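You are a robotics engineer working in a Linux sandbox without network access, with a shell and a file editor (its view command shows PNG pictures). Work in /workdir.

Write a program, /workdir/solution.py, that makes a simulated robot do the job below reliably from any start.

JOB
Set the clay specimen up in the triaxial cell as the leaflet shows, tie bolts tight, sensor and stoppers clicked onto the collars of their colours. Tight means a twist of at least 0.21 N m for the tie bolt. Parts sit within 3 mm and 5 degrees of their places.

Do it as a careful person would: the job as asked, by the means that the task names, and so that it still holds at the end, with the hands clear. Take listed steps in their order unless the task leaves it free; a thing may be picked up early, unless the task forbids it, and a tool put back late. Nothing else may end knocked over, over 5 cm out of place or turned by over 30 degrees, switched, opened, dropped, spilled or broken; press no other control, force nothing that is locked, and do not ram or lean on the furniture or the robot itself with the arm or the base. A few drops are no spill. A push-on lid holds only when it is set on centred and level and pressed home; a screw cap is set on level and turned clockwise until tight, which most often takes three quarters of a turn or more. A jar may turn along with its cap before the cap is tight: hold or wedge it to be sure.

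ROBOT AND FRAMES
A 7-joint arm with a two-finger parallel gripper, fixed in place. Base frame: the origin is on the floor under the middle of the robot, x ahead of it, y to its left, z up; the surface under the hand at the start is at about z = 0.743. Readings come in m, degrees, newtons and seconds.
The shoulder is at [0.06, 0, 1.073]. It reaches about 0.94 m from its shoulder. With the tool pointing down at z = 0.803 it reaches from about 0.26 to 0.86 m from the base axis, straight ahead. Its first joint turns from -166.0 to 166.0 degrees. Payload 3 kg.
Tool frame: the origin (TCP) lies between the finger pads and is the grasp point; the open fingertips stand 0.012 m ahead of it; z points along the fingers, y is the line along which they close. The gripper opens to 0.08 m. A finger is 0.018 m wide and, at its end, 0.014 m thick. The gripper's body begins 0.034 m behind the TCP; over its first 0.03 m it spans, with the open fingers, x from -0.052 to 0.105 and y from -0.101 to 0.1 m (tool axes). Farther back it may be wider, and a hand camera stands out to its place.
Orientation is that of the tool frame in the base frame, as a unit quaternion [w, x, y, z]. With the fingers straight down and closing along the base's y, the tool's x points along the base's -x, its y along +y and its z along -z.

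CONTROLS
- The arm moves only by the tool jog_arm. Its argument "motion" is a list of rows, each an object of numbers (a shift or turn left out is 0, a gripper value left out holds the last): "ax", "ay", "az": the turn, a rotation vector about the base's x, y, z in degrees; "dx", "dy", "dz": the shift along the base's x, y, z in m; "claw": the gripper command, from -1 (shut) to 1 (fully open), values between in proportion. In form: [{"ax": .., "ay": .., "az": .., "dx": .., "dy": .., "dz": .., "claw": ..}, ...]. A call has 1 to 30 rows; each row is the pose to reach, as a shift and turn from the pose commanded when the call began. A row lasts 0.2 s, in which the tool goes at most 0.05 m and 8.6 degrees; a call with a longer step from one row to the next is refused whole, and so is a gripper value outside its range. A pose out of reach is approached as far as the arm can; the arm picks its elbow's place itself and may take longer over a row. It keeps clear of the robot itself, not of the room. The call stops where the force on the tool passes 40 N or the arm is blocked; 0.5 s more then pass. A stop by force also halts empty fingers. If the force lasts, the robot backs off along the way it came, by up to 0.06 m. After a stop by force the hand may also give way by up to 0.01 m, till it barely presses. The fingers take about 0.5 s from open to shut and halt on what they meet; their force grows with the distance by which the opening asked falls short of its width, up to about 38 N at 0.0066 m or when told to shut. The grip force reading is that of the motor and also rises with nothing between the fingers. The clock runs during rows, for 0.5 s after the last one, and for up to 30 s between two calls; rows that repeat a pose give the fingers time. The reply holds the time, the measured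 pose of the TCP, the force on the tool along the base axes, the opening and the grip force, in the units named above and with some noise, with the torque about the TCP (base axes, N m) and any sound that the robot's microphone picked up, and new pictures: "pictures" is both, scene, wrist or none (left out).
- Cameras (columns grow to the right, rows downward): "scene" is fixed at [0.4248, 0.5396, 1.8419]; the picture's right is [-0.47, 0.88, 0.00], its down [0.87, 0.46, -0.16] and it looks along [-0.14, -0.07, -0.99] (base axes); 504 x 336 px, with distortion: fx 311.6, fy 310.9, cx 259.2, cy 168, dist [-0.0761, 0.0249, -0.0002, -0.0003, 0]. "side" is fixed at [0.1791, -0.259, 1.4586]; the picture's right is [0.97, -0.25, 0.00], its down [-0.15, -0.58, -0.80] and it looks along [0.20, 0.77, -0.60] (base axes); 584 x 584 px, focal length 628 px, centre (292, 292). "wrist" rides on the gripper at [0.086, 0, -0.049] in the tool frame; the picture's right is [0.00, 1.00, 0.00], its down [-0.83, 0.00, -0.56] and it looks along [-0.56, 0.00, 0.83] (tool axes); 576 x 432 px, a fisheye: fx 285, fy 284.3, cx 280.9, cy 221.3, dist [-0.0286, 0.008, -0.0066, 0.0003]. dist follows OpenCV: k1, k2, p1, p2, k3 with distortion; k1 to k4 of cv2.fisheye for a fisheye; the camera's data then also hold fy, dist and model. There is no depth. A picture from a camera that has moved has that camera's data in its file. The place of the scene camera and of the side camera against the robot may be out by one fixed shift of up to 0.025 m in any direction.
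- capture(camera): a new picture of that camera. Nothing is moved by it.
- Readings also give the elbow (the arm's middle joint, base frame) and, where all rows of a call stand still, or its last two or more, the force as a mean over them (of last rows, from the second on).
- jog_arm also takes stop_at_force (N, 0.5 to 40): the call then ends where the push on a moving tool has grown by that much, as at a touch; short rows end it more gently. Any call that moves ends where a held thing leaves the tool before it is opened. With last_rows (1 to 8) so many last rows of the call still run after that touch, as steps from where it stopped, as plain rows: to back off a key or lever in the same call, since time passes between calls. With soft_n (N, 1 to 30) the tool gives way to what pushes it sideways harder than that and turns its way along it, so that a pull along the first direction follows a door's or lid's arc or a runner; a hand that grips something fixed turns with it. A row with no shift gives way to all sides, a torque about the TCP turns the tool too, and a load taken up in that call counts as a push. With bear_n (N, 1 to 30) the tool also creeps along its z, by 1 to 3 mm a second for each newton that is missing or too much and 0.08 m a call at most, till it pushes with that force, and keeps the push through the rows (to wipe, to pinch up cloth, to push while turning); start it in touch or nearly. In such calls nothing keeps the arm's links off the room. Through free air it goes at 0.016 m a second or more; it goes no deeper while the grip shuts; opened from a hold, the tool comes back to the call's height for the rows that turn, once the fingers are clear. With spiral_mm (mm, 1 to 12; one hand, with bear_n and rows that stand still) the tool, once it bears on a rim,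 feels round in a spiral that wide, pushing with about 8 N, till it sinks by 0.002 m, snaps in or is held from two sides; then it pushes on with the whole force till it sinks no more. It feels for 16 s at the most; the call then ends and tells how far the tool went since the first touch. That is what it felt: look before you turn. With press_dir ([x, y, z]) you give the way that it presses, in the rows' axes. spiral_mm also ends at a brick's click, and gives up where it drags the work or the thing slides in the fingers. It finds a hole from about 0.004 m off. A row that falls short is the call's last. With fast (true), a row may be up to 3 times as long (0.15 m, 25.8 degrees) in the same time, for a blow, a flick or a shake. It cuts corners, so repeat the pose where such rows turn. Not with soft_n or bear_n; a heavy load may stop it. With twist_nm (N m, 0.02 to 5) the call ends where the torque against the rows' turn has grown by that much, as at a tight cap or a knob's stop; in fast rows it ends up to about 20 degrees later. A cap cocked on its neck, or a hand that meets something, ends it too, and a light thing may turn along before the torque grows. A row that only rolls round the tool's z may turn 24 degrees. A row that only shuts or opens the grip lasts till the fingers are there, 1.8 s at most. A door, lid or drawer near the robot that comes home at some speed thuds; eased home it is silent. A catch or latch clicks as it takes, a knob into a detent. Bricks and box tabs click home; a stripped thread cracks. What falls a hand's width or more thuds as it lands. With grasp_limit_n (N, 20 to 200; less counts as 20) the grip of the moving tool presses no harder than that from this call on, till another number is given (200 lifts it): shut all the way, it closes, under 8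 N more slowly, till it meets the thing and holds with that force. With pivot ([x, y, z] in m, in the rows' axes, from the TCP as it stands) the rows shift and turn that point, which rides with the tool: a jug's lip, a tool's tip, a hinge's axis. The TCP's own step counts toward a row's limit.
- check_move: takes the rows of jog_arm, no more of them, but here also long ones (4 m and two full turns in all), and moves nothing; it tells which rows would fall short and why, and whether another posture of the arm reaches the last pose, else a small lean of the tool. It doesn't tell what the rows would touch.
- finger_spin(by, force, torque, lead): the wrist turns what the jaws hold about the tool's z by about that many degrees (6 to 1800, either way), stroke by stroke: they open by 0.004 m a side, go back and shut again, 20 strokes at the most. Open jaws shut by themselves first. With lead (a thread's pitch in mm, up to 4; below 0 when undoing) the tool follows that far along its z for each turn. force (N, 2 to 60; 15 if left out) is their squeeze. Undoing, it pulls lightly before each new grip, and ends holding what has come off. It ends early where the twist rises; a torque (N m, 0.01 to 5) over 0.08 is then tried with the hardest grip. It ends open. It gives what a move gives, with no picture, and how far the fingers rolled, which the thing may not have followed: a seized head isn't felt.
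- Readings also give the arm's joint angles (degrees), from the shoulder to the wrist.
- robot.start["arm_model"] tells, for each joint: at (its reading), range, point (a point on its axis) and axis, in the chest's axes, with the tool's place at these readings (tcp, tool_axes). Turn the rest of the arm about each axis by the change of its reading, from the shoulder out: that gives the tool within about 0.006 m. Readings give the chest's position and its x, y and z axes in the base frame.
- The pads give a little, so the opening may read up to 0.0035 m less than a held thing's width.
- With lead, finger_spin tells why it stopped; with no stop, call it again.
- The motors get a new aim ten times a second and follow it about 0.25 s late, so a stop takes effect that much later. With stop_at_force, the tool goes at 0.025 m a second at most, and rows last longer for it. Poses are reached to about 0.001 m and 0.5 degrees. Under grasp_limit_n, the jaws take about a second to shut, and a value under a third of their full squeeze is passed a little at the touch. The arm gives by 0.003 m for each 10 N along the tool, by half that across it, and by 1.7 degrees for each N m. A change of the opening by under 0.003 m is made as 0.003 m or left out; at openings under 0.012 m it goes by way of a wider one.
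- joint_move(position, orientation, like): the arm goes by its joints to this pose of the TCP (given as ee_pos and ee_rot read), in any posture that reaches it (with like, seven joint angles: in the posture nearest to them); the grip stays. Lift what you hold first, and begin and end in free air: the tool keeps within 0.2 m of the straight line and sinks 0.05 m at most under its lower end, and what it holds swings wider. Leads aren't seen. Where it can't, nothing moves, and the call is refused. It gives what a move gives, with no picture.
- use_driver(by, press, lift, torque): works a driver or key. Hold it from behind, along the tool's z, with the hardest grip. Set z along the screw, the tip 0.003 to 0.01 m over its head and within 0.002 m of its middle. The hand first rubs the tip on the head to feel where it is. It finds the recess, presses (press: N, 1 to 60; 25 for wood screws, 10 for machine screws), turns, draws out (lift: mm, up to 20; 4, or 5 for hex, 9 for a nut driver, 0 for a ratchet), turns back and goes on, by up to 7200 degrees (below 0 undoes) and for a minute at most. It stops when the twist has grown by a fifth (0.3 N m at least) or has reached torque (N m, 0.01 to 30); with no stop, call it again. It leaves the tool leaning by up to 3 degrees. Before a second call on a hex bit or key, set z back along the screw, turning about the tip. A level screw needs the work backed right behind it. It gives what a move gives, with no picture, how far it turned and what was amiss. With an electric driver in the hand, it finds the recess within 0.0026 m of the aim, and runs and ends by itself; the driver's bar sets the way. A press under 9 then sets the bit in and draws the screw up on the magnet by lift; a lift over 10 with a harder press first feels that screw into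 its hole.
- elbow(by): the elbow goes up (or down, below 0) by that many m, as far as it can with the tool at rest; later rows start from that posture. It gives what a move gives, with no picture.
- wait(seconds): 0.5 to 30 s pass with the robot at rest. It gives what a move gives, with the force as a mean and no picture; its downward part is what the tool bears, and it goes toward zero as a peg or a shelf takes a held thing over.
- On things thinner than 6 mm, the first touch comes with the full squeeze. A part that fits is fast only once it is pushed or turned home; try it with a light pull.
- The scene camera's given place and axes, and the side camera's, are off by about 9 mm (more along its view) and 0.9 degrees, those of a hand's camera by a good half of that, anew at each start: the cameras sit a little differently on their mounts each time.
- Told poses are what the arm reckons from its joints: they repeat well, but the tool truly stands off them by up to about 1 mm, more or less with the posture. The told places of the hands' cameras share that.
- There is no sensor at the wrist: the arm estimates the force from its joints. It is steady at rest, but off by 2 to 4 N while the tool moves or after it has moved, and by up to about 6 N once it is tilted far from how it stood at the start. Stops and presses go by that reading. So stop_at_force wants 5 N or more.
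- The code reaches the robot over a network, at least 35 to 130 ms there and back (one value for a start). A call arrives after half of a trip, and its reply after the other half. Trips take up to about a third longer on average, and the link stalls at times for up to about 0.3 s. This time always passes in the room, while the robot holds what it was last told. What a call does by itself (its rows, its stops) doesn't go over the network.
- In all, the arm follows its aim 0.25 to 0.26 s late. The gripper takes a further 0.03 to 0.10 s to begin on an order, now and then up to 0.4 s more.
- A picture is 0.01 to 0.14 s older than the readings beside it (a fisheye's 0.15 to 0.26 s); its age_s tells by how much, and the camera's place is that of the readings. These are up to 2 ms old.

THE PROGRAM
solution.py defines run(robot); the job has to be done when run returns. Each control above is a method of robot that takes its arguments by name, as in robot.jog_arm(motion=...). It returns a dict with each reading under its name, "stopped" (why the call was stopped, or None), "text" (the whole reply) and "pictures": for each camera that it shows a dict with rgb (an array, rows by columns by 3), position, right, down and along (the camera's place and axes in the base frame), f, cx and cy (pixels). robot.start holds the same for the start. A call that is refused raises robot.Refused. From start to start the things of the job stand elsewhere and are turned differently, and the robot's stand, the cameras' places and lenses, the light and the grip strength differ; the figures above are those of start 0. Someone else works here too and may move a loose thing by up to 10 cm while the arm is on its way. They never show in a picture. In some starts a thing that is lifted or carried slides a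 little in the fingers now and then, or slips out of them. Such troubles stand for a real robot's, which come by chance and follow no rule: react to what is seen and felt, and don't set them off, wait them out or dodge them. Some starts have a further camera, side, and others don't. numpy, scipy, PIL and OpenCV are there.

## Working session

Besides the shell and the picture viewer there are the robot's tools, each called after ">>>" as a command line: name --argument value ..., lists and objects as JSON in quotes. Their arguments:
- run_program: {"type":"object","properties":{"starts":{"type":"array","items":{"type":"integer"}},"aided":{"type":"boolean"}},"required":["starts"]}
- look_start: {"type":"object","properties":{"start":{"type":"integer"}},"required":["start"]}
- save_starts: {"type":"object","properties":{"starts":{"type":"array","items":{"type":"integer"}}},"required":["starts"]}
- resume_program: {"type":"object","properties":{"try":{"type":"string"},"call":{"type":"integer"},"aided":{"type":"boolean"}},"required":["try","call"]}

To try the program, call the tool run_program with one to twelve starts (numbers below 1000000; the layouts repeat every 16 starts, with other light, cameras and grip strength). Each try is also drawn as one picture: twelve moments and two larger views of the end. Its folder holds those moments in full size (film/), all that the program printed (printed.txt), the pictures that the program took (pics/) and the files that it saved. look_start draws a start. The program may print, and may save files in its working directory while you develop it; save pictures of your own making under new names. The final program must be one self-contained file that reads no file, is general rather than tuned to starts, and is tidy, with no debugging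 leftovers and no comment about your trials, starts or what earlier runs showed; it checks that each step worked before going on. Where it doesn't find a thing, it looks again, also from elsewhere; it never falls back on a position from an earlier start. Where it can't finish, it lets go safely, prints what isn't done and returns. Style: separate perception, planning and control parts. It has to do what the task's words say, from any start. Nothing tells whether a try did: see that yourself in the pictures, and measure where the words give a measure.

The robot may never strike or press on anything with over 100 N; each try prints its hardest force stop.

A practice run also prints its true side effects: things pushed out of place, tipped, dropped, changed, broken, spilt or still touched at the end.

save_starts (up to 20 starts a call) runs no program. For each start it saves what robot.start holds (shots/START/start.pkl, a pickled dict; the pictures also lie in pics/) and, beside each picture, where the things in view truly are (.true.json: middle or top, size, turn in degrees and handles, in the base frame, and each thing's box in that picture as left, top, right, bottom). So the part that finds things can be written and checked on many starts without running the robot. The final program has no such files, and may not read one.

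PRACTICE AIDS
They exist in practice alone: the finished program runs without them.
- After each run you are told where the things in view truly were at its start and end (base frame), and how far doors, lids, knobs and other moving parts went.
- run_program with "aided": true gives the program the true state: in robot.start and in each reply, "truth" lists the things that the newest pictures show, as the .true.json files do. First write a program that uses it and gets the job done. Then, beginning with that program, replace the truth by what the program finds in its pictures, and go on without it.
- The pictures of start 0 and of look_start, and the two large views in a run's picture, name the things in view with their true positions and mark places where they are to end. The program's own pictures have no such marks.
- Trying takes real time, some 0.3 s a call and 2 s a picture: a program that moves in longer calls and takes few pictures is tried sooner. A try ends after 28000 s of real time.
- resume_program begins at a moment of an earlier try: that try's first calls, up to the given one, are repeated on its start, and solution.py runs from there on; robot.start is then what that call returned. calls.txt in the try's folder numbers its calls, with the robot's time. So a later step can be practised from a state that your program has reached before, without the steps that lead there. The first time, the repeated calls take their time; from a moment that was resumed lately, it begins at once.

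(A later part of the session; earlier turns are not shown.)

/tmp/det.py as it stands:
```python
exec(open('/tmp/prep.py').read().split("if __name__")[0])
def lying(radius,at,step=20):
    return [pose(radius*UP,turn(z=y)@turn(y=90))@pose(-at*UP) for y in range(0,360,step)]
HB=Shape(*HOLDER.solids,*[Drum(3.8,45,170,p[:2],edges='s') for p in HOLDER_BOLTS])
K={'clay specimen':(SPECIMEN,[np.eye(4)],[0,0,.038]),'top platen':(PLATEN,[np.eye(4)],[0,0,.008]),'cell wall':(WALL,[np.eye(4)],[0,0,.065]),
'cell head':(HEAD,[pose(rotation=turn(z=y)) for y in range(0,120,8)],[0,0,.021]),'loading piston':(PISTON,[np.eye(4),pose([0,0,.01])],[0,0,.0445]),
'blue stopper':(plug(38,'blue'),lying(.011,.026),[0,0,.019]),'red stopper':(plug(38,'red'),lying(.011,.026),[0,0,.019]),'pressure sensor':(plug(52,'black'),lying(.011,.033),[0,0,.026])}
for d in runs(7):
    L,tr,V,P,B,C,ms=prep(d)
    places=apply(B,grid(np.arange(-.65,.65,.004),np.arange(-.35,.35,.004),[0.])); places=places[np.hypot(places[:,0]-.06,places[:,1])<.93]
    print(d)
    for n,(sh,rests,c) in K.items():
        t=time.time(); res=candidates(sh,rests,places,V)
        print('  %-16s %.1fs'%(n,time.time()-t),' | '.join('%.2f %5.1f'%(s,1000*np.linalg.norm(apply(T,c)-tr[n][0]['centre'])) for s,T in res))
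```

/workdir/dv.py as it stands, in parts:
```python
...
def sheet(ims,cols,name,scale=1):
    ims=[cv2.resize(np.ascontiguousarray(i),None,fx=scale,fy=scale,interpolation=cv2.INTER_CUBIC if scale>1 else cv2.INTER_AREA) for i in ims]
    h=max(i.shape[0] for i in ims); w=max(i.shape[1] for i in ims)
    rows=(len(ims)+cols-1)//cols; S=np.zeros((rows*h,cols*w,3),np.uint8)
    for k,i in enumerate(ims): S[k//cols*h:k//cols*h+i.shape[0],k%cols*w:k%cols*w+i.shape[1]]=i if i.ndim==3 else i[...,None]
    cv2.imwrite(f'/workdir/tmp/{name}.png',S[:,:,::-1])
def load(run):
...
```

```bash
cd /workdir && cat src/f_scene.py src/h_arm.py src/i_job.py
```

```text
ROUGH_BENCH = 0.743  # as the task gives it
TALLEST = 0.27  # nothing on the bench is higher than the leaflet
REACH = 0.95


def rests(part, lying):
    """The poses in which a part can rest over a place."""
    if lying:
        body = next((solid for solid in part.shape.solids if solid.colour), part.shape.solids[-1])
        foot = part.shape.solids[0]
        lean = np.degrees(np.arctan2(body.radius - foot.radius, body.bottom)) if body.bottom > 0.05 else 0.0
        return [pose(body.radius * UP, turn(z=yaw) @ turn(y=90 - lean)) @ pose(-(body.bottom + body.top) / 2 * UP)
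                for yaw in np.arange(0, 360, 20 if part.length < 60 else 5)]
    return [pose(rotation=turn(z=yaw)) for yaw in (range(0, 120, 8) if part.shape is HEAD else [0])]


class Scene:
    """What the pictures tell about the things on the bench."""

    def __init__(self, tool, wrist_picture):
        self.kinds = cell_parts()
        self.parts = [part for kind in self.kinds.values() for part in kind]
        self.base, self.holder = Thing("cell base", BASE), Thing("parts holder", HOLDER)
        self.leaflet = Thing("leaflet", LEAFLET)
        self.told_mounts = [inverse(tool) @ View(wrist_picture).told]
        self.correction = np.eye(4)

    @property
    def bench(self):
        return ROUGH_BENCH if self.base.pose is None else self.base.pose[2, 3]

    @property
    def floor(self):
        """The height under which the hand must not go."""
        return self.bench + (TALLEST if self.leaflet.pose is None or self.holder.pose is None else 0.0)

    @property
    def told_mount(self):
        mounts = np.array(self.told_mounts)
        return pose(mounts[:, :3, 3].mean(0), Rotation.from_matrix(mounts[:, :3, :3]).mean().as_matrix())

    @property
    def mount(self):
        return self.told_mount @ self.correction

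    def known(self, without=None):
        things = [self.base, self.leaflet, self.holder] + self.parts
        return [(thing.shape, thing.pose) for thing in things if thing.pose is not None and thing is not without]

    def seat(self, part):
        return self.base.pose @ pose(MM * np.array(part.seat))

    def seats(self, part):
        return [self.seat(part) @ pose(rotation=turn(z=angle)) for angle in part.turns]

    def lift(self, part):
        """How far a part has to go straight up to come free."""
        if part.carrier is self.base:
            return part.rise * MM
        return 0.048 if part.carrier is self.holder and part.shape is BOLT else 0.015

    def move(self, thing, T):
        """Gives a thing a new pose, and takes along what it carries."""
        for part in self.parts:
            if part.carrier is thing and part.pose is not None:
                part.pose = T @ inverse(thing.pose) @ part.pose
        thing.pose = T

    def view(self, picture, tool, gap):
        view = View(picture)
        self.told_mounts.append(inverse(tool) @ view.told)
        view.pose = view.told @ self.correction
        view.tool = view.told @ inverse(self.told_mount)
        view.cover = [(Shape(*fingers(gap), *PALM), view.tool)]
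        return view

    # ---- the first survey

    def calibrate(self, views):
        """Finds the base and how the camera sits; tells how well they fit the views."""
        base = self.base.pose
        if base is None:
            _, base = max((find_base(view, self.bench) for view in views[:2]), key=lambda result: result[0])
            self.correction, base = calibrate(views, base, self.correction, (10, 8, 6, 5, 4, 3, 2, 2, 1.5, 1))
            self.correction, base = calibrate(views, base, self.correction, (10, 8, 6), self.told_mount)
        self.correction, base = calibrate(views, base, self.correction, (4, 3, 2, 1.5, 1, 1), self.told_mount)
        self.base.pose = base
        return match_score(BASE, base, views)

    def places(self, centre, radius, spacing=4 * MM):
        """Free places round a centre, on the bench or on the boards that lie on it."""
        places = at_height(pose(centre), self.bench)[:3, 3] + square_of_shifts(radius, spacing)
        local = apply(inverse(self.base.pose), places)
        places = places[(np.linalg.norm(places[:, :2] - centre[:2], axis=1) < radius)
                        & (np.linalg.norm(places[:, :2], axis=1) < REACH) & (np.abs(local[:, 1]) < 0.36)]
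        things = self.known()

        def gaps(points):
            return np.min([shape.gap_to(apply(inverse(T), points)) for shape, T in things], axis=0)

        places[gaps(places + 6 * MM * UP) < 0, 2] += 10.5 * MM
        return places[gaps(places + 6 * MM * UP) > 3 * MM]

    def find_leaflet(self, views):
        score, T = find_leaflet(views, self.base.pose)
        self.leaflet.pose = T if score > 0.4 else None

    def find_holder(self, views, places):
        """Finds the holder and the parts in it."""
        score, T = find_holder(at_level(places, self.bench), views, self.known(self.holder))
        if score < 0.4:
            return
        self.holder.pose = T
        discs = [part for part in self.parts if part.shape is DISC]
        for part, place in zip(discs + self.kinds["bolts"] + self.kinds["ball"],
                               HOLDER_DISCS + HOLDER_BOLTS + [HOLDER_BALL]):
            part.pose, part.carrier = T @ pose(MM * np.array(place)), self.holder
        for part in discs + self.kinds["bolts"]:
            if not self.confirm(part, best_views(views, part.pose[:3, 3], 4)):
                part.pose = part.carrier = None

    def search(self, part, views, places, lying):
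        """Looks for a part at the places, and tells whether it is there."""
        part.pose = part.carrier = None
        for score, T in candidates(part.shape, rests(part, lying), places, views, self.known())[:1]:
            if score > part.sure:
                part.pose = T
        return part.pose is not None

    def read_collars(self, views):
        """Gives each stopper and the sensor the collar of its colour as its seat."""
        ring = np.array([9.5 * direction(angle) for angle in range(0, 360, 30)])

        def likeness(part, collar):
            points = apply(self.base.pose, MM * (ring + (*collar, 30.3)))
            return sum(sample(view.colours[part.shape.solids[1].colour], view.project(points)).mean()
                       for view in best_views(views, points[0], 4))

        plugs = self.kinds["plugs"]
        for part, collar in zip(plugs, max(itertools.permutations(COLLARS),
                                           key=lambda order: sum(map(likeness, plugs, order)))):
            part.seat = (*collar, 30.3)

    # ---- close looks

    def confirm(self, part, views, reach=6 * MM):
        """Measures a part anew near where it is taken to be, and tells whether it is there."""
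        others = self.known(part)
        _, T = best_match(part.shape, [part.pose], square_of_shifts(reach, MM), views, others)
        slack = LEANING if part.shape is BOLT and part.carrier else (20, 20, 0.1, FIXED, FIXED, 10)
        T = fit(part.shape, T, views, slack, hidden_by=others)
        score = match_score(part.shape, T, views, others)
        note("confirm", part.name, T, score)
        if score > part.sure:
            part.pose = T
        return score > part.sure

    def confirm_base(self, views):
        others = self.known(self.base)
        T = fit(BASE, self.base.pose, views, hidden_by=others)
        score = match_score(BASE, T, views, others)
        note("base", "cell base", T, score)
        if score > 0.4:
            self.move(self.base, T)
        return score > 0.4

    def in_hand(self, part, grip, view):
        """How a part sits in the fingers, as (score, its pose in the tool's frame)."""
        pads = view.tool @ pose(part.depth * MM * UP)
        slack = (3, 0.3, 0.05, 2 if part.rim else 0.5, 2, 2)
        T = fit(part.shape, view.tool @ grip, [view], slack, reaches=(5, 3, 2, 1.5, 1, 1), axes=pads)
        score = match_score(part.shape, T, [view])
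        note("in hand", part.name, T, score, view.tool @ grip)
        return score, inverse(view.tool) @ T


def at_level(places, z):
    return places[np.abs(places[:, 2] - z) < MM]


# ======================================================================================
# Control
# ======================================================================================

WIDE_OPEN = 0.08
ROW_TIME = 0.2
MOST_ROWS = 30


class Arm:
    """The robot's controls, with its latest readings."""

    def __init__(self, robot):
        self.robot = robot
        self.reply = robot.start

    @property
    def tool(self):
        w, x, y, z = self.reply["ee_rot"]
        return pose(self.reply["ee_pos"], Rotation.from_quat([x, y, z, w]).as_matrix())

    @property
    def stance(self):
        return Stance(self.tool, np.array(self.reply["joint angles"], float))

    @property
    def gap(self):
        return self.reply["finger_gap"]

    @property
    def stopped(self):
        return self.reply["stopped"]

    def call(self, control, **arguments):
        try:
            self.reply = getattr(self.robot, control)(**arguments)
        except self.robot.Refused as refusal:
            raise Failure(f"{control} was refused: {refusal}") from refusal

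    def line(self, goal, speed=0.12, **options):
        """Goes straight to a pose; tells whether it got there without a stop."""
        way = np.r_[goal[:3, 3] - self.tool[:3, 3], turn_vector(goal[:3, :3] @ self.tool[:3, :3].T)]
        count = 1 + int(max(np.linalg.norm(way[:3]) / (speed * ROW_TIME), np.linalg.norm(way[3:]) / 6))
        for done in range(0, count, MOST_ROWS):
            rows = [dict(zip(("dx", "dy", "dz", "ax", "ay", "az"), (way * (row + 1) / count).tolist()))
                    for row in range(min(MOST_ROWS, count - done))]
            self.call("jog_arm", motion=rows, **options)
            if self.stopped:
                return False
        return True

    def swing(self, tool, joints):
        x, y, z, w = Rotation.from_matrix(tool[:3, :3]).as_quat().tolist()
        self.call("joint_move", position=tool[:3, 3].tolist(), orientation=[w, x, y, z], like=joints.tolist())
        return not self.stopped

    def set_gap(self, gap):
        self.call("jog_arm", motion=[{"claw": float(np.clip(2 * gap / WIDE_OPEN - 1, -1, 1))}] * 4)

    def shut(self, force):
        self.call("jog_arm", motion=[{"claw": -1.0}] * 4, grasp_limit_n=force)

    def picture(self):
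        self.call("jog_arm", motion=[{"dz": 0.0}] * 2, pictures="wrist")
        return self.reply["pictures"]["wrist"]


# ======================================================================================
# The job
# ======================================================================================

# Where the survey looks, in the cell base's frame: x, y, and the hand's yaw and pitch.
SURVEY = [(0, -0.03, 90, -15), (0, -0.05, 190, -10), (-0.2, -0.05, 160, -5), (-0.4, -0.03, 90, -15),
          (-0.2, -0.03, 90, -15), (0.2, -0.03, 90, -15), (0.4, -0.03, 90, -15), (0.15, -0.05, 20, -5)]


class Job:
    """The leaflet's steps, each checked before the next."""

    def __init__(self, robot):
        self.arm = Arm(robot)
        self.scene = Scene(self.arm.tool, robot.start["pictures"]["wrist"])
        self.planner = Planner(robot.start, self.scene)
        self.held = self.grip = None  # the part in the fingers, and its pose in the tool's frame

    # ---- moving and looking

    def look(self):
        return self.scene.view(self.arm.picture(), self.arm.tool, self.arm.gap)

    def room(self):
        return self.planner.room(self.arm.gap, self.held, self.grip)

    def check(self, arrived):
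        if self.held and self.arm.gap < max(self.held.width - 7, 1) * MM:
            raise Dropped(f"the {self.held.name} slipped out of the fingers")
        if not arrived:
            raise Failure(f"the arm was stopped: {self.arm.stopped}")

    def back_off(self):
        """Takes the hand into free air."""
        start = self.arm.stance
        end = self.planner.way_out(start, self.room())
        if end is not start:
            self.check(self.arm.line(end.tool if end else raised(start.tool, 0.06), 0.06))

    def travel(self, stance, gap=None):
        """Goes to the stance, or to where the straight way to it begins."""
        self.back_off()
        if gap is not None and abs(gap - self.arm.gap) > 2 * MM:
            self.arm.set_gap(gap)
            self.back_off()
        room = self.room()
        end = self.planner.way_out(stance, room)
        if end is None:
            raise Failure("the hand has no way in")
        for joints in self.planner.route(self.arm.stance, end, room):
            self.check(self.arm.swing(self.planner.arm.tool_pose(joints), joints))

    def look_at(self, point, yaw, pitch, away, hidden_by=()):
        """A view of the point in a list, which is empty if the arm can give none."""
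        stance = self.planner.viewpoint(point, yaw, pitch, away, self.planner.room(WIDE_OPEN), hidden_by)
        if stance is None:
            return []
        self.travel(stance, WIDE_OPEN)
        return [self.look()]

    def survey(self):
        scene = self.scene
        _, rough = find_base(View(self.arm.robot.start["pictures"]["scene"]), scene.bench)
        rough, views = at_height(rough, scene.bench), []
        for x, y, yaw, pitch in SURVEY:
            views += self.look_at(apply(rough, (x, y, 0)), heading(rough[:3, 0]) + yaw, pitch, 0.42)
        note("cal", "cell base", None, scene.calibrate(views))
        scene.find_leaflet(views)
        scene.find_holder(views, scene.places(rough[:3, 3], 0.7))
        loose = [part for part in scene.parts if part.pose is None]
        for part in sorted(loose, key=lambda part: (part.shape is not HEAD, -part.sure)):
            if not scene.search(part, views, scene.places(rough[:3, 3], 0.7), part in scene.kinds["plugs"]):
                raise Failure(f"the {part.name} was not found")
        close = []
        for yaw in (30, 90, 150):
            close += self.look_at(apply(scene.base.pose, (0, -0.01, 0.03)), heading(rough[:3, 0]) + yaw, 0, 0.2)
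        score = scene.calibrate(views[:2] + close)
        note("cal", "cell base", scene.base.pose, score)
        scene.confirm_base(close)
        scene.read_collars(close)

    # ---- handling

    def pick(self, part):
        plan = self.planner.grasp_for_seat(part)
        if plan is None:
            raise Failure(f"no grasp for the {part.name}")
        stance, choice = plan
        note("plan", part.name, None, np.round(choice), stance.joints.round())
        self.travel(stance, opening(part))
        views = [self.look()]
        if not self.scene.confirm(part, views):
            raise Failure(f"the {part.name} is gone")
        self.check(self.arm.line(self.planner.grasp_pose(part, *choice), stop_at_force=10))
        views.append(self.look())
        self.scene.confirm(part, views, reach=2 * MM)
        self.arm.line(self.planner.grasp_pose(part, *choice))
        self.arm.shut(part.squeeze)
        note("gap", part.name, None, self.arm.gap, self.arm.reply["gripper_force"])
        self.held, self.grip = part, inverse(self.arm.tool) @ part.pose
        lift = self.scene.lift(part)
        part.pose = part.carrier = None
        self.check(self.arm.line(raised(self.arm.tool, lift), 0.04))

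    def aim(self, place):
        view = self.look()
        _, self.grip = self.scene.in_hand(self.held, self.grip, view)
        return place @ inverse(view.tool @ self.grip) @ self.arm.tool

    def place(self, part):
        plan = self.planner.setting(part, self.grip, self.scene.seats(part), part.rise * MM)
        if plan is None:
            raise Failure(f"no way to set the {part.name}")
        stance, seat = plan
        hover = raised(stance.tool, part.rise * MM)
        note("plan", part.name, None, stance.joints.round())
        self.travel(Stance(hover, self.planner.arm.follow(hover, stance.joints)))
        self.check(self.arm.line(self.aim(raised(seat, part.rise * MM)), 0.05))
        self.check(self.arm.line(self.aim(raised(seat, part.rise * MM - 3 * MM)), 0.05))
        goal = self.aim(seat)
        plug = part in self.scene.kinds["plugs"]
        self.arm.line(raised(goal, -(8 if plug else 1) * MM), 0.02 if part.rise > 50 else 0.008, stop_at_force=30 if plug else 8)
        note("down", part.name, None, ((self.arm.tool[:3, 3] - goal[:3, 3]) / MM).round(1), self.arm.stopped, self.arm.reply["ft_force"], self.arm.reply.get("sound"))
        self.aim(seat)
        self.arm.set_gap(opening(part))
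        self.held = self.grip = None
        part.pose, part.carrier = seat, self.scene.base
        if part.shape is BOLT:
            for _ in range(3):
                self.arm.call("finger_spin", by=1800, force=20, torque=0.3, lead=1.25)
                note("spin", part.name, None, ((self.arm.tool[:3, 3] - goal[:3, 3]) / MM).round(1), self.arm.stopped)
                self.look()
        self.back_off()
        self.scene.confirm(part, [self.look()])

    def do(self):
        self.survey()
        for part in self.scene.parts:
            self.pick(part)
            self.place(part)


def run(robot):
    Job(robot).do()
```

```bash
cd /workdir && cat src/g_plan.py; cat rec.py
```

```text
# ======================================================================================
# Planning
# ======================================================================================

FREE = 25 * MM  # the clearance at which the hand counts as in free air
AMPLE = 40 * MM
JOINT_MARGIN = 6.0
MAST = (-0.17, 0.18)  # the pole on the robot's own stand
LEAST_BEND = 30.0  # of the elbow: the arm is at full stretch just under this


class Kinematics:
    """The arm's joints, from the robot's own description. Postures come in rows of seven."""

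    def __init__(self, start):
        model = start["arm_model"]
        chest = pose(start["chest position"], np.array(start["chest axes"]).T)
        self.zero = np.array(model["at"], float)
        self.low, self.high = np.array(model["range"], float).T
        self.low[3] = max(self.low[3], LEAST_BEND)
        self.middle = (self.low + self.high) / 2
        self.points = apply(chest, model["point"])
        self.axes = unit(np.array(model["axis"]) @ chest[:3, :3].T)
        self.crosses = np.cross(np.eye(3), self.axes[:, None])
        tool_axes = Rotation.from_matrix(np.array(model["tool_axes"]).T).as_matrix()
        self.tool = chest @ pose(model["tcp"], tool_axes)
        self.shoulder = self.points[0]

    def forward(self, postures):
        """The tool's rotation and place, and a point on each joint's axis with that axis."""
        R, p = np.tile(np.eye(3), (len(postures), 1, 1)), 0.0
        points, axes = np.empty((2, len(postures), 7, 3))
        for i, K in enumerate(self.crosses):
            points[:, i], axes[:, i] = R @ self.points[i] + p, R @ self.axes[i]
            change = np.radians(postures[:, i] - self.zero[i])[:, None, None]
            R = R @ (np.eye(3) + np.sin(change) * K + (1 - np.cos(change)) * (K @ K))
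            p = points[:, i] - R @ self.points[i]
        return R @ self.tool[:3, :3], R @ self.tool[:3, 3] + p, points, axes

    def tool_pose(self, joints):
        R, p, _, _ = self.forward(joints[None])
        return pose(p[0], R[0])

    def links(self, joints):
        """The middles and radii of balls that cover the wrist and the forearm."""
        _, _, (points,), (axes,) = self.forward(joints[None])
        shares = grid([0, 0.15, 0.3, 0.45, 0.6, 0.8, 1], [-1, 0, 1])
        sideways = 0.072 * shares[:, 1:] * (1 - shares[:, :1]) * axes[5]
        return points[5] + shares[:, :1] * (points[3] - points[5]) + sideways, 0.062 + 0.05 * shares[:, 0]

    def bearing(self, point):
        return heading(np.asarray(point)[:2] - self.shoulder[:2])

    def margin(self, postures):
        return np.minimum(postures - self.low, self.high - postures).min(-1)

    def solve(self, goal, seeds):
        """The postures near the seeds that reach the goal, clear of the joints' ends and the mast."""
        postures = np.array(seeds, float)
        for _ in range(25):
            R, p, points, axes = self.forward(postures)
            twist = 0.5 * np.cross(R, goal[:3, :3], axis=-2).sum(-1)
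            error = np.c_[goal[:3, 3] - p, 0.3 * twist]
            there = np.linalg.norm(error, axis=1) < 3e-4
            if there.all():
                break
            J = np.concatenate([np.cross(axes, p[:, None] - points), 0.3 * axes], axis=2)
            step = np.degrees(J @ np.linalg.solve(J.swapaxes(1, 2) @ J + 1e-4 * np.eye(6), error[..., None]))[..., 0]
            step *= 25.0 / np.maximum(np.abs(step).max(1, keepdims=True), 25.0)
            postures = self.middle + wrap(postures + step - self.middle)
        elbow = np.stack([points[:, 2], points[:, 3], (points[:, 3] + points[:, 4]) / 2], axis=1)
        off_mast = np.linalg.norm(elbow[..., :2] - MAST, axis=2).min(1) > 0.17
        return postures[there & off_mast & (self.margin(postures) > JOINT_MARGIN)]

    def follow(self, goal, joints):
        """The posture that the arm comes to on a short way from these joints, or None."""
        return next(iter(self.solve(goal, [joints])), None)

    def strain(self, joints):
        return abs(joints[2]) / 40 + abs(joints[4]) / 120 + max(0.0, 25 - self.margin(joints)) / 10

    def postures(self, goal):
        """The postures that reach the goal, the easiest first."""
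        bearing = self.bearing(apply(goal, (0, 0, -0.2)))
        roll = bearing - heading(goal[:3, 1]) + 90
        seeds = [(bearing - 0.6 * swing, 35, swing, 100, twist, 45, roll - twist)
                 for swing in (0, 35, -35) for twist in (0, 70, -70, 135, -135)]
        return sorted((joints for joints in self.solve(goal, seeds) if abs(joints[2]) < 75), key=self.strain)


class Room:
    """The things to keep clear of, for one gap of the fingers and perhaps a load in them."""

    BODY = Shape(*PALM, *WRIST).skin(12 * MM)

    def __init__(self, arm, floor, things, gap, load=None):
        self.arm, self.floor = arm, floor
        self.things = [(shape, inverse(T), apply(T, shape.middle)) for shape, T in things]
        self.tips = Shape(*fingers(gap)).skin(5 * MM)
        self.load = self.tips if load is None else load

    def gap(self, points, radii=0.0):
        radii = np.broadcast_to(radii, len(points))
        least = min(AMPLE, (points[:, 2] - radii).min() - self.floor)
        for shape, back, middle in self.things:
            near = np.linalg.norm(points - middle, axis=1) - radii < shape.radius + max(least, 0)
            if near.any():
                least = min(least, (shape.gap_to(apply(back, points[near])) - radii[near]).min())
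        return float(least)

    def finger_clearance(self, tool):
        return self.gap(apply(tool, self.tips))

    def body_clearance(self, tool, joints=None):
        body = self.gap(apply(tool, self.BODY))
        return body if joints is None else min(body, self.gap(*self.arm.links(joints)))

    def clearances(self, tool, joints):
        return np.array([self.body_clearance(tool, joints), self.finger_clearance(tool),
                         self.gap(apply(tool, self.load))])


@dataclass
class Stance:
    """A pose of the tool with the posture for it."""

    tool: np.ndarray
    joints: np.ndarray


class Planner:
    """Chooses grasps, viewpoints and the ways between them. It moves nothing."""

    def __init__(self, start, scene):
        self.arm, self.scene = Kinematics(start), scene

    def room(self, gap, without=None, grip=None):
        """The room round the hand; with a grip, the part left out is the load."""
        load = None if grip is None else apply(grip, without.shape.points)
        return Room(self.arm, self.scene.floor, self.scene.known(without), gap, load)

    def inward(self, tool):
        return -direction(self.arm.bearing(tool[:3, 3]))

    # ---- ways

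    def way_out(self, stance, room):
        """The stance in free air at the end of a straight way from this one, or None."""
        first = room.clearances(stance.tool, stance.joints)
        if first.min() >= FREE:
            return stance
        back, inward = -stance.tool[:3, 2], self.inward(stance.tool)
        ways = [UP, back, UP + 0.5 * inward, UP + 2 * inward] + [UP + 0.6 * direction(a) for a in range(0, 360, 45)]
        for way in unit(np.array(ways)):
            joints = stance.joints
            for length in np.arange(0.01, 0.3, 0.01):
                tool = shifted(stance.tool, length * way)
                joints = self.arm.follow(tool, joints)
                if joints is None:
                    break
                gaps = room.clearances(tool, joints)
                if (gaps < np.minimum(first, 5 * MM) - 0.7 * MM).any():
                    break
                if gaps.min() >= FREE:
                    return Stance(tool, joints)
        return None

    def aloft(self, stance, height):
        """The posture over a stance at a height, drawn in as far as the reach asks; or None."""
        if stance.tool[2, 3] >= height:
            return stance.joints
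        for pull in (0.0, 0.05, 0.1, 0.2):
            tool = shifted(at_height(stance.tool, height), pull * self.inward(stance.tool))
            joints = self.arm.follow(tool, stance.joints)
            if joints is not None:
                return joints
        return None

    def swing_is_clear(self, start, end, room):
        count = int(np.abs(end - start).max() / 2) + 2
        for step, joints in enumerate(np.linspace(start, end, count + 1)):
            wanted = 0.7 * FREE if min(step, count - step) < 4 else FREE
            if room.clearances(self.arm.tool_pose(joints), joints).min() < wanted:
                return False
        return True

    def route(self, start, end, room):
        """The postures to swing through between two stances in free air."""
        for height in self.scene.bench + np.array([0.0, 0.12, 0.2, 0.28, 0.36, 0.44, 0.52]):
            stops = [start.joints, self.aloft(start, height), self.aloft(end, height), end.joints]
            if all(joints is not None for joints in stops):
                legs = [(a, b) for a, b in zip(stops, stops[1:]) if a is not b]
                if all(self.swing_is_clear(a, b, room) for a, b in legs):
                    return [joints for a, b in legs for joints in self.pieces(a, b)]
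        raise Failure("there is no clear way for the hand")

    @staticmethod
    def pieces(start, end):
        return np.linspace(start, end, int(np.abs(end - start)[:6].max() / 40) + 2)[1:]

    # ---- viewpoints

    def viewpoint(self, point, yaw, pitch, away, room, hidden_by=()):
        """A stance in free air from which the camera sees the point, as near the wish as can be."""
        changes = itertools.product(range(-180, 180, 15), (0, 10, 20, 30, -10), (0, 0.04, 0.08, 0.15), (0, 12, 24))
        scales = np.array([30, 10, 0.05, 12])
        for more_yaw, more_pitch, farther, aside in sorted(changes, key=lambda c: (np.abs(c) / scales).sum())[:900]:
            R = hand_rotation(yaw + more_yaw, pitch + more_pitch)
            sight = R @ self.scene.mount[:3, :3] @ turn(x=aside)[:, 2]
            eye = point - (away + farther) * sight
            tool = pose(eye - R @ self.scene.mount[:3, 3], R)
            if room.clearances(tool, None).min() < FREE or is_hidden(point[None], eye, hidden_by)[0]:
                continue
            for joints in self.arm.postures(tool)[:1]:
                if self.arm.strain(joints) < 2.5 and room.body_clearance(tool, joints) >= FREE:
                    return Stance(tool, joints)
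        return None

    # ---- grasps

    def cramp(self, tool, room, rise):
        """A cost for how tight the hand's place is, there and on its way up; infinite if it hits."""
        tools = [raised(tool, height) for height in np.linspace(0, rise, int(rise / 0.04) + 2)]
        tips = min(room.finger_clearance(T) for T in tools)
        body = min(room.body_clearance(T) for T in tools) if tips > 0.5 * MM else 0
        return np.inf if body < 1.5 * MM else 20 * MM / body + 1.5 * MM / tips

    def stance(self, tool, empty, loaded, rise):
        """A stance at the tool pose that the hand can reach and leave both empty and loaded."""
        for joints in self.arm.postures(tool)[:4]:
            above = self.arm.follow(raised(tool, rise), joints)
            if (above is not None and empty.gap(*self.arm.links(joints)) > 8 * MM
                    and self.way_out(Stance(tool, joints), empty)
                    and self.way_out(Stance(raised(tool, rise), above), loaded)):
                return Stance(tool, joints)
        return None

    def best_stances(self, options, part, rise):
        """Of (cost, tool, part's pose), the stances that work, cheapest first, with that pose."""
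        queue = [(cost, number, 0, tool, T) for number, (cost, tool, T) in enumerate(options)]
        heapq.heapify(queue)
        others = self.room(opening(part), part)
        while queue:
            cost, number, stage, tool, T = heapq.heappop(queue)
            if stage == 0:
                cost += self.cramp(tool, others, rise)
            elif stage == 1:
                cost += min(map(self.arm.strain, self.arm.postures(tool)), default=np.inf)
            else:
                empty = Room(self.arm, self.scene.floor, self.scene.known(part) + [(part.shape, T)], opening(part))
                if empty.clearances(tool, None).min() > 0.5 * MM:
                    stance = self.stance(tool, empty, self.room(part.width * MM, part, inverse(tool) @ T), rise)
                    if stance:
                        yield stance, T
                continue
            if np.isfinite(cost):
                heapq.heappush(queue, (cost, number, stage + 1, tool, T))

    def grasp_pose(self, part, yaw, pitch, side):
        """The tool's pose for a grasp; the fingers close square to the axis of a lying part."""
        if is_lying(part.pose):
            yaw += wrap(heading(part.pose[:3, 2]) - yaw, 180)
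        R = hand_rotation(yaw, pitch)
        held = apply(part.pose, part.hold * MM * UP) + side * part.rim * MM * R[:, 1]
        tool = pose(held - part.depth * MM * R[:, 2], R)
        lowest = apply(tool, Shape(*fingers(0)).skin(0.05))[:, 2].min()
        return raised(tool, max(0.0, self.scene.bench + 2 * MM - lowest))

    def grasps(self, part, to_stand_up=False):
        """Stances for taking the part, the best first, each with its (yaw, pitch, side)."""
        yaws, pitches = range(0, 360, 15), (0, 10, -10, 20, -20, 30, -30, 40)
        if is_lying(part.pose):
            yaws = heading(part.pose[:3, 2]) + np.array([0, 180])
        if to_stand_up:
            yaws, pitches = yaws[:1], (-52, -48)
        choices = list(itertools.product(yaws, pitches, (1, -1) if part.rim else (0,)))
        bearing = self.arm.bearing(part.pose[:3, 3])
        options = [(abs(pitch - pitches[0]) / 10 + abs(wrap(yaw - bearing)) / 360,
                    self.grasp_pose(part, yaw, pitch, side), part.pose) for yaw, pitch, side in choices]
        for stance, _ in self.best_stances(options, part, self.scene.lift(part)):
            yield stance, next(choice for choice, option in zip(choices, options) if option[1] is stance.tool)

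    def setting(self, part, grip, places, rise):
        """The best stance for setting the held part at one of the places, with that place; or None."""
        options = [(0.0, place @ inverse(grip), place) for place in places]
        return next(self.best_stances(options, part, rise), None)

    def grasp_for_seat(self, part):
        """A grasp with which the part can also be set on its seat, or None."""
        for stance, choice in itertools.islice(self.grasps(part, is_lying(part.pose)), 12):
            if self.setting(part, inverse(stance.tool) @ part.pose, self.scene.seats(part), part.rise * MM):
                return stance, choice
        return None


def opening(part):
    """The gap of the fingers on their way to and from a part."""
    return (part.width + 12) * MM




# ---- development recorder ----
import pickle as _pk, time as _tm, traceback as _tb
class _Rec:
    def __init__(s,robot):
        s._r=robot; s.Refused=robot.Refused; s.start=robot.start; s._f=open('log.pkl','wb'); s._n=0; s._w('start',{},robot.start)
    def _w(s,name,kw,r):
        if isinstance(r,dict):
            r=dict(r)
            if r.get('pictures'):
                r['pictures']={c:dict(p,rgb=cv2.imencode('.png',p['rgb'],[cv2.IMWRITE_PNG_COMPRESSION,1])[1]) for c,p in r['pictures'].items()}
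        _pk.dump((name,kw,r),s._f); s._f.flush()
    def __getattr__(s,name):
        f=getattr(s._r,name)
        def call(**kw):
            try: r=f(**kw)
            except s.Refused as e:
                s._w(name,kw,str(e)); raise
            s._w(name,kw,r); return r
        return call
_R=[None]
def note(kind,name,T,*rest):
    _R[0]._w('note',{},(kind,name,T,rest,_tm.process_time()))
_run=run
def run(robot):
    t=_tm.time(); c=_tm.process_time()
    _R[0]=_Rec(robot)
    try: _run(_R[0])
    finally: print('real',round(_tm.time()-t),'cpu',round(_tm.process_time()-c))
def _things(S): return [S.base,S.holder,S.leaflet]+S.parts
def _dump(j):
    S=j.scene; l=lambda T:None if T is None else T.tolist()
    return dict(things={t.name:(l(t.pose),getattr(getattr(t,'carrier',None),'name',None),[float(x) for x in t.seat] if getattr(t,'seat',None) else None) for t in _things(S)},mount=l(S.told_mount),C=l(S.correction),held=j.held and j.held.name,grip=l(j.grip),
      extra={k:[getattr(x,'name',None) or np.asarray(x).tolist() for x in getattr(o,k)] for o,k in ((j,'done'),(S,'spots')) if hasattr(o,k)})
def _restore(j,st):
    S=j.scene; N={t.name:t for t in _things(S)}; a=lambda T:None if T is None else np.array(T)
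    for n,(T,c,seat) in st['things'].items():
        N[n].pose=a(T)
        if isinstance(N[n],Part):
            N[n].carrier=N.get(c)
            if N[n].seat is None: N[n].seat=seat
    S.told_mounts=[a(st['mount'])]*50; S.correction=a(st['C']); j.held=N.get(st['held']); j.grip=a(st['grip'])
    e=st.get('extra',{})
    if 'done' in e: j.done=[N[n] for n in e['done']]
    if 'spots' in e: S.spots=[a(x) for x in e['spots']]
    return N
```

```bash
cd /workdir && cat rep.py calls.py pics.py replay.py dv.py exp4.py; ls runs | tail -40; ls runs/012_start0; ls shots
```

```text
import sys
from dv import *
exec(open('src/a_base.py').read())
np.set_printoptions(suppress=True,linewidth=200,precision=2)
MID={'porous disc':3.15,'clay specimen':38,'top platen':8,'cell wall':65,'cell head':21,'tie bolt':88,'loading piston':44.5,'steel ball':8,'blue stopper':19,'red stopper':19,'pressure sensor':26}
def tname(n): return next((k for k in list(MID)+['cell base','parts holder'] if k in n),n)
def report(d,flt=None):
    L=load(d); cur=[]; n=0; t=0
    for k,kw,r in L:
        if k!='note':
            n+=k!='start'
            if isinstance(r,dict):
                t=r.get('time_s',t)
                if r.get('pictures') and r.get('truth'): cur=r['truth']
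                if r.get('stopped') and 'stop_at_force' not in kw: print(n,'   STOP',k,r['stopped'][:150])
            else: print(n,'   REFUSED',k,r[:200])
            continue
        kind,name,T,rest,cpu=r; s=''
        if flt and not any(f in name or f==kind for f in flt): continue
        if T is not None:
            tn=tname(name); c=apply(T,[0,-.021,.023] if tn=='cell base' else [0,0,MID.get(tn,22.5)*MM])
            xs=[x for x in cur if x['name']==tn]
            if xs:
                x=min(xs,key=lambda x:np.linalg.norm(c-x['centre'])); tc=np.array(x['centre'])
                if tn=='cell head': tc=tc-0.0095*direction(x['yaw']+90)
                s='err %s tilt %.1f/%s'%(((c-tc)/MM).round(1),tilt(T),x['tilt'])
                if tn in('cell head','cell base'): s+=' yaw %.1f'%wrap(heading(T[:3,0])-x['yaw'],120)
        o=[]
        for x in rest:
            if isinstance(x,np.ndarray) and x.shape==(4,4): o.append('moved %s %.1f'%(((T[:3,3]-x[:3,3])/MM).round(1),angle_between(T[:3,2],x[:3,2])))
            elif isinstance(x,float): o.append('%.3g'%x)
            else: o.append(str(x)[:110])
        print(n,'t%d c%d'%(t,cpu),kind,name,s,*o)
if __name__=='__main__':
    a=sys.argv[1].split(':')
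    for d in runs(int(a[0])):
        if len(a)==1 or d.split('start')[1] in a[1].split(','): print('==',d); report(d,sys.argv[2:])
import sys
from dv import *
a=sys.argv[1].split(':'); d=[d for d in runs(int(a[0])) if len(a)==1 or d.endswith('start'+a[1])][0]
L=[l for l in load(d) if l[0]!='note']
skip=('chest','elbow','time_s','joints allow','ee_rot')
for s in sys.argv[2:]:
    s=[int(x) for x in s.split('-')]
    for n in range(s[0],min(s[-1]+1,len(L))):
        k,kw,r=L[n]; kw=dict(kw)
        if 'motion' in kw: kw['motion']=(len(kw['motion']),{a:round(b,4) for a,b in kw['motion'][-1].items() if abs(b)>(0.2 if a[0]=='a' else 1e-4)})
        for x in ('like','position'):
            if x in kw: kw[x]=np.round(kw[x],0 if x=='like' else 3).tolist()
        kw.pop('orientation',None)
        print(n,k,kw,'->',r if isinstance(r,str) else '; '.join(l for l in r['text'].split('\n') if not l.startswith(skip))[:520])
import sys
from dv import *
a=sys.argv[1].split(':'); d=[d for d in runs(int(a[0])) if len(a)==1 or d.endswith('start'+a[1])][0]
L=[l for l in load(d) if l[0]!='note']; ims=[]
for n in map(int,sys.argv[2:]):
    while not (isinstance(L[n][2],dict) and L[n][2].get('pictures')): n-=1
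    im=np.ascontiguousarray(list(L[n][2]['pictures'].values())[-1]['rgb'][::-1,::-1]); cv2.putText(im,str(n),(10,30),0,0.8,(255,255,0),2); ims.append(im)
sheet(ims,3 if len(ims)!=4 else 2,'a')
# exec this; replay(dir, upto) -> job ; VIEWS = [(call, view)], NOTES
import sys; sys.path.insert(0,'/workdir')
from dv import *
import time,traceback
exec(compile(''.join(open(f).read() for f in sorted(glob.glob('/workdir/src/*.py'))),'/workdir/solution.py','exec'))
np.set_printoptions(suppress=True,linewidth=200,precision=3)
class End(BaseException): pass
class Fake:
    class Refused(Exception): pass
    def __init__(s,L,upto): s.L=[l for l in L if l[0]!='note']; s.start=s.L[0][2]; s.n=0; s.upto=upto
    def __getattr__(s,name):
        def call(**kw):
            if s.n+1>=len(s.L) or s.n>=s.upto: raise End
            if s.L[s.n+1][0]!=name or ('pictures' in kw)!=('pictures' in s.L[s.n+1][1]): print('diverged at',s.n+1); raise End
            s.n+=1; r=s.L[s.n][2]
            if isinstance(r,str): raise s.Refused(r)
            return r
        return call
NOTES=[]; VIEWS=[]
def note(*a): NOTES.append(a)
def mkview(scene,r):
    q=r['ee_rot']; v=scene.view(r['pictures']['wrist'],pose(r['ee_pos'],Rotation.from_quat(q[1:]+q[:1]).as_matrix()),r['finger_gap']); v.raw=r['pictures']['wrist']['rgb']; v.truth=r.get('truth'); return v
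def replay(d,upto=10**9):
    f=Fake(load(d),upto); job=Job(f); look=job.look; VIEWS.clear(); NOTES.clear()
    def l():
        v=look(); v.raw=job.arm.reply['pictures']['wrist']['rgb']; v.call=f.n; VIEWS.append(v); return v
    job.look=l
    try: job.do()
    except End: pass
    except Exception: traceback.print_exc()
    return job
def crop(v,P,items,scale=4,half=(35,30),hidden=()):
    u=v.project(np.asarray(P)).astype(int); u=np.clip(u,0,[575,431])
    im=draw(v,v.raw,items,scale=scale,box='all',hidden=hidden)[::-1,::-1]; w,h=half[0]*scale,half[1]*scale
    return np.pad(im,((h,h),(w,w),(0,0)))[u[1]*scale:u[1]*scale+2*h,u[0]*scale:u[0]*scale+2*w][::-1,::-1]
import pickle,cv2,numpy as np,glob,json
from geo import *
def sheet(ims,cols,name,scale=1):
    ims=[cv2.resize(np.ascontiguousarray(i),None,fx=scale,fy=scale,interpolation=cv2.INTER_CUBIC if scale>1 else cv2.INTER_AREA) for i in ims]
    h=max(i.shape[0] for i in ims); w=max(i.shape[1] for i in ims)
    rows=(len(ims)+cols-1)//cols; S=np.zeros((rows*h,cols*w,3),np.uint8)
    for k,i in enumerate(ims): S[k//cols*h:k//cols*h+i.shape[0],k%cols*w:k%cols*w+i.shape[1]]=i if i.ndim==3 else i[...,None]
    cv2.imwrite(f'/workdir/tmp/{name}.png',S[:,:,::-1])
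def load(run):
    if isinstance(run,int): run=glob.glob(f'/workdir/runs/{run:03d}_*')[0]
    L=[]
    with open(run+'/log.pkl','rb') as f:
        while True:
            try: n,kw,r=pickle.load(f)
            except EOFError: break
            if isinstance(r,dict) and r.get('pictures'):
                for p in r['pictures'].values(): p['rgb']=cv2.imdecode(p['rgb'],1)
            L.append((n,kw,r))
    return L
def draw(view,rgb,items,scale=3,pad=14,box=None,gain=1.0,hidden=()):
    im=cv2.resize(np.clip(rgb*gain,0,255).astype(np.uint8),None,fx=scale,fy=scale,interpolation=cv2.INTER_CUBIC); allp=[]
    for k,(shape,T) in enumerate(items):
        Ti=np.linalg.inv(T); P,_,_=shape.outline(Ti[:3,:3]@view.eye+Ti[:3,3],2.5*view.pixel_size(T[:3,3])); P=P@T[:3,:3].T+T[:3,3]
        allp.append(view.project(P)); uv=view.project(P[view.shows(P,hidden)])
        for u in (uv+0.5)*scale-0.5: cv2.circle(im,(int(round(u[0])),int(round(u[1]))),0 if scale<3 else 1,[(0,255,0),(255,0,255),(255,255,0),(0,255,255)][k%4],-1)
    if box=='all': return im[::-1,::-1]
    a=np.vstack(allp); lo=np.maximum(a.min(0)-pad,0)*scale; hi=np.maximum((a.max(0)+pad)*scale,lo+5)
    im=im[int(lo[1]):int(hi[1]),int(lo[0]):int(hi[0])][::-1,::-1]
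    return im if im.size else np.zeros((5,5,3),np.uint8)
def truths(L):
    d={}
    for n,k,r in L:
        if isinstance(r,dict):
            t=r.get('truth') or []
            for x in (t['things'] if isinstance(t,dict) else t):
                if not any(np.linalg.norm(np.array(y['centre'])-x['centre'])<0.01 for y in d.setdefault(x['name'],[])): d[x['name']].append(x)
    return d
def runs(*ns): return [d for n in ns for d in sorted(glob.glob(f'/workdir/runs/{n:03d}_*'),key=lambda s:int(s.split('start')[1]))]
def run(robot):
    j=Job(robot); N=_restore(j,STATE); a=j.arm; p=j.held
    for f in (6,12,25):
        a.call('jog_arm',motion=[{'dz':0}]*30,bear_n=f,spiral_mm=3)
        print(f,a.reply['ee_pos'],a.reply['ft_force'],a.stopped,{k:v for k,v in a.reply.items() if k not in robot.start})
        if a.tool[2,3]<1.01: break
    seat=j.scene.seat(p); g=at_height(a.tool,a.tool[2,3]-(a.tool@j.grip)[2,3]+seat[2,3])
    a.line(g,0.01,stop_at_force=20); print(a.reply['ee_pos'],g[2,3],a.reply['ft_force'],a.stopped)
    j.look(); a.set_gap(opening(p)); j.held=j.grip=None; p.pose,p.carrier=seat,j.scene.base
    for part in j.scene.parts[-4:]:
        j.pick(part); j.place(part)
002_start0
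003_start0
004_start0
005_start0
007_start1
007_start10
007_start12
007_start14
007_start15
007_start2
007_start4
007_start5
007_start6
007_start9
008_start0
009_start0
010_start0
011_start0
012_start0
013_start0
014_start0
015_start0
calls.txt
film
film.png
log.pkl
pics
printed.txt
solution.py
0
1
10
1005
11
12
13
14
15
16
17
18
19
2
20
21
22
23
24
25
26
27
28
29
3
30
31
4
42
5
500012
58
6
7
8
9
```

View /workdir/start0/pics/000_scene.png

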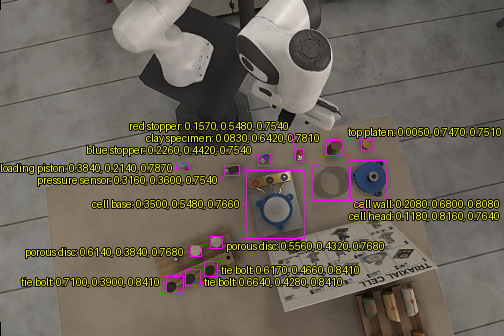

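View /workdir/start0/pics/000_side.png

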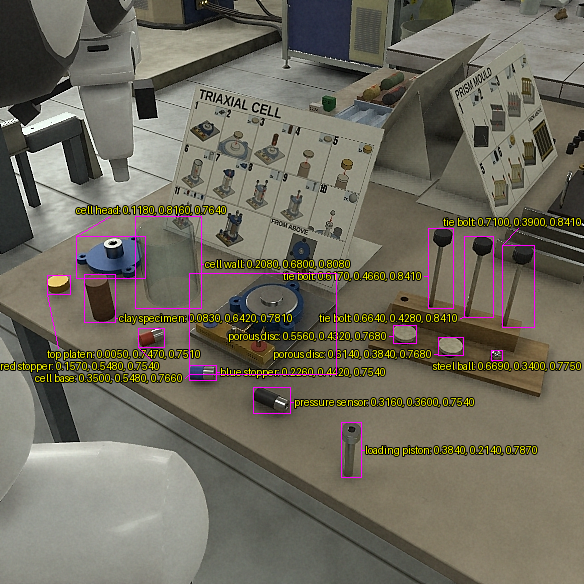

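```bash
cd /workdir && ls shots/0 shots/0/pics; python3 -c "
import json
d=json.load(open('shots/0/pics/000_scene.true.json'))
print(json.dumps(d)[:1800])
"; ls /tmp/*.py | head -80; cat /tmp/det2.py
```

```text
shots/0:
pics
start.pkl

shots/0/pics:
000_scene.json
000_scene.png
000_scene.true.json
000_side.json
000_side.png
000_side.true.json
000_wrist.json
000_wrist.png
000_wrist.true.json
{"time_s": 0.0, "things": [{"name": "porous disc", "centre": [0.556, 0.432, 0.768], "size": [0.038, 0.038, 0.006], "yaw": 51.0, "tilt": 0, "foot_top_z": [0.765, 0.771], "box": [210, 236, 222, 248]}, {"name": "clay specimen", "centre": [0.083, 0.642, 0.781], "size": [0.038, 0.038, 0.076], "yaw": 117.0, "tilt": 0, "foot_top_z": [0.743, 0.819], "box": [326, 140, 342, 155]}, {"name": "porous disc", "centre": [0.614, 0.384, 0.768], "size": [0.038, 0.038, 0.006], "yaw": 51.0, "tilt": 0, "foot_top_z": [0.765, 0.771], "box": [190, 245, 201, 256]}, {"name": "top platen", "centre": [0.005, 0.747, 0.751], "size": [0.038, 0.038, 0.016], "yaw": 106.0, "tilt": 0, "foot_top_z": [0.743, 0.759], "box": [361, 139, 373, 150]}, {"name": "cell wall", "centre": [0.208, 0.68, 0.808], "size": [0.1, 0.1, 0.13], "yaw": -30.0, "tilt": 0, "foot_top_z": [0.743, 0.873], "box": [312, 165, 350, 200]}, {"name": "cell head", "centre": [0.118, 0.816, 0.764], "size": [0.132, 0.13, 0.042], "yaw": -39.0, "tilt": 0, "foot_top_z": [0.743, 0.785], "box": [349, 160, 386, 197]}, {"name": "loading piston", "centre": [0.384, 0.214, 0.787], "size": [0.024, 0.024, 0.089], "yaw": 72.0, "tilt": 0, "foot_top_z": [0.743, 0.832], "box": [177, 161, 189, 171]}, {"name": "steel ball", "centre": [0.669, 0.34, 0.775], "size": [0.016, 0.016, 0.016], "yaw": 51.0, "tilt": 0, "foot_top_z": [0.767, 0.783]}, {"name": "tie bolt", "centre": [0.617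, 0.466, 0.841], "size": [0.028, 0.028, 0.176], "yaw": 51.0, "tilt": 1, "foot_top_z": [0.752, 0.929], "box": [204, 261, 217, 276]}, {"name": "tie bolt", "centre": [0.664, 0.428, 0.841], "size": [0.028, 0.028, 0.176], "yaw": 51.0, "tilt": 1, "foot_top_z": [0.752, 0.929], "box": [185, 269, 200, 285]}, {"name": "tie bolt", "centre": [0.71, 0.39, 0.841], "size": [0.028, 0.028, 0.176], "yaw": 51.
/tmp/a.py
/tmp/det.py
/tmp/det2.py
/tmp/fitbase.py
/tmp/fitrest.py
/tmp/g.py
/tmp/k.py
/tmp/prep.py
/tmp/state.py
/tmp/t.py
/tmp/v1.py
/tmp/v2.py
exec(open('/tmp/det.py').read().split("for d in runs")[0])
for d in runs(7):
    L,tr,V,P,B,C,ms=prep(d)
    places=apply(B,grid(np.arange(-.65,.65,.004),np.arange(-.35,.35,.004),[0.])); places=places[np.hypot(places[:,0]-.06,places[:,1])<.93]
    t=time.time(); s,LF=find_leaflet(V,B); print(d[-7:],'leaflet %.2f %.1fs'%(s,time.time()-t),(1000*(apply(inverse(LF),tr['leaflet'][0]['centre']))).round(),end=' ')
    known=[(BASE,B),(LEAFLET,LF)]
    def free(places): return places[np.min([sh.gap_to(apply(inverse(T),places+(0.02 if sh is HOLDER else 0.008)*UP)) for sh,T in known],0)>0.004]
    t=time.time(); s,H=find_holder(free(places),V,known); print('holder %.2f %.1fs'%(s,time.time()-t),(1000*(apply(inverse(H),tr['parts holder'][0]['centre']))).round(1))
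    known+=[(HOLDER,H)]+[(BOLT,H@pose(np.array(p)*MM)) for p in HOLDER_BOLTS]
    o=[]
    for n in ('cell head','clay specimen','top platen','blue stopper','red stopper','pressure sensor','loading piston','cell wall'):
        sh,rests,c=K[n]
        t=time.time(); res=candidates(sh,rests,free(places),V,known); known.append((sh,res[0][1]))
        o.append('%s %.2f/%.2f %.1f'%(n[:6],res[0][0],res[1][0] if len(res)>1 else 0,1000*np.linalg.norm(apply(res[0][1],c)-tr[n][0]['centre'])))
    print('   ',' | '.join(o))
```

```bash
cd /workdir && python3 -c "
from dv import *
ims=[]
for s in range(16):
    im=cv2.imread(f'shots/{s}/pics/000_scene.png')[:,:,::-1].copy(); cv2.putText(im,str(s),(5,25),0,0.8,(255,255,0),2); ims.append(im)
sheet(ims,4,'a')
"
```

```text
(no output)
```

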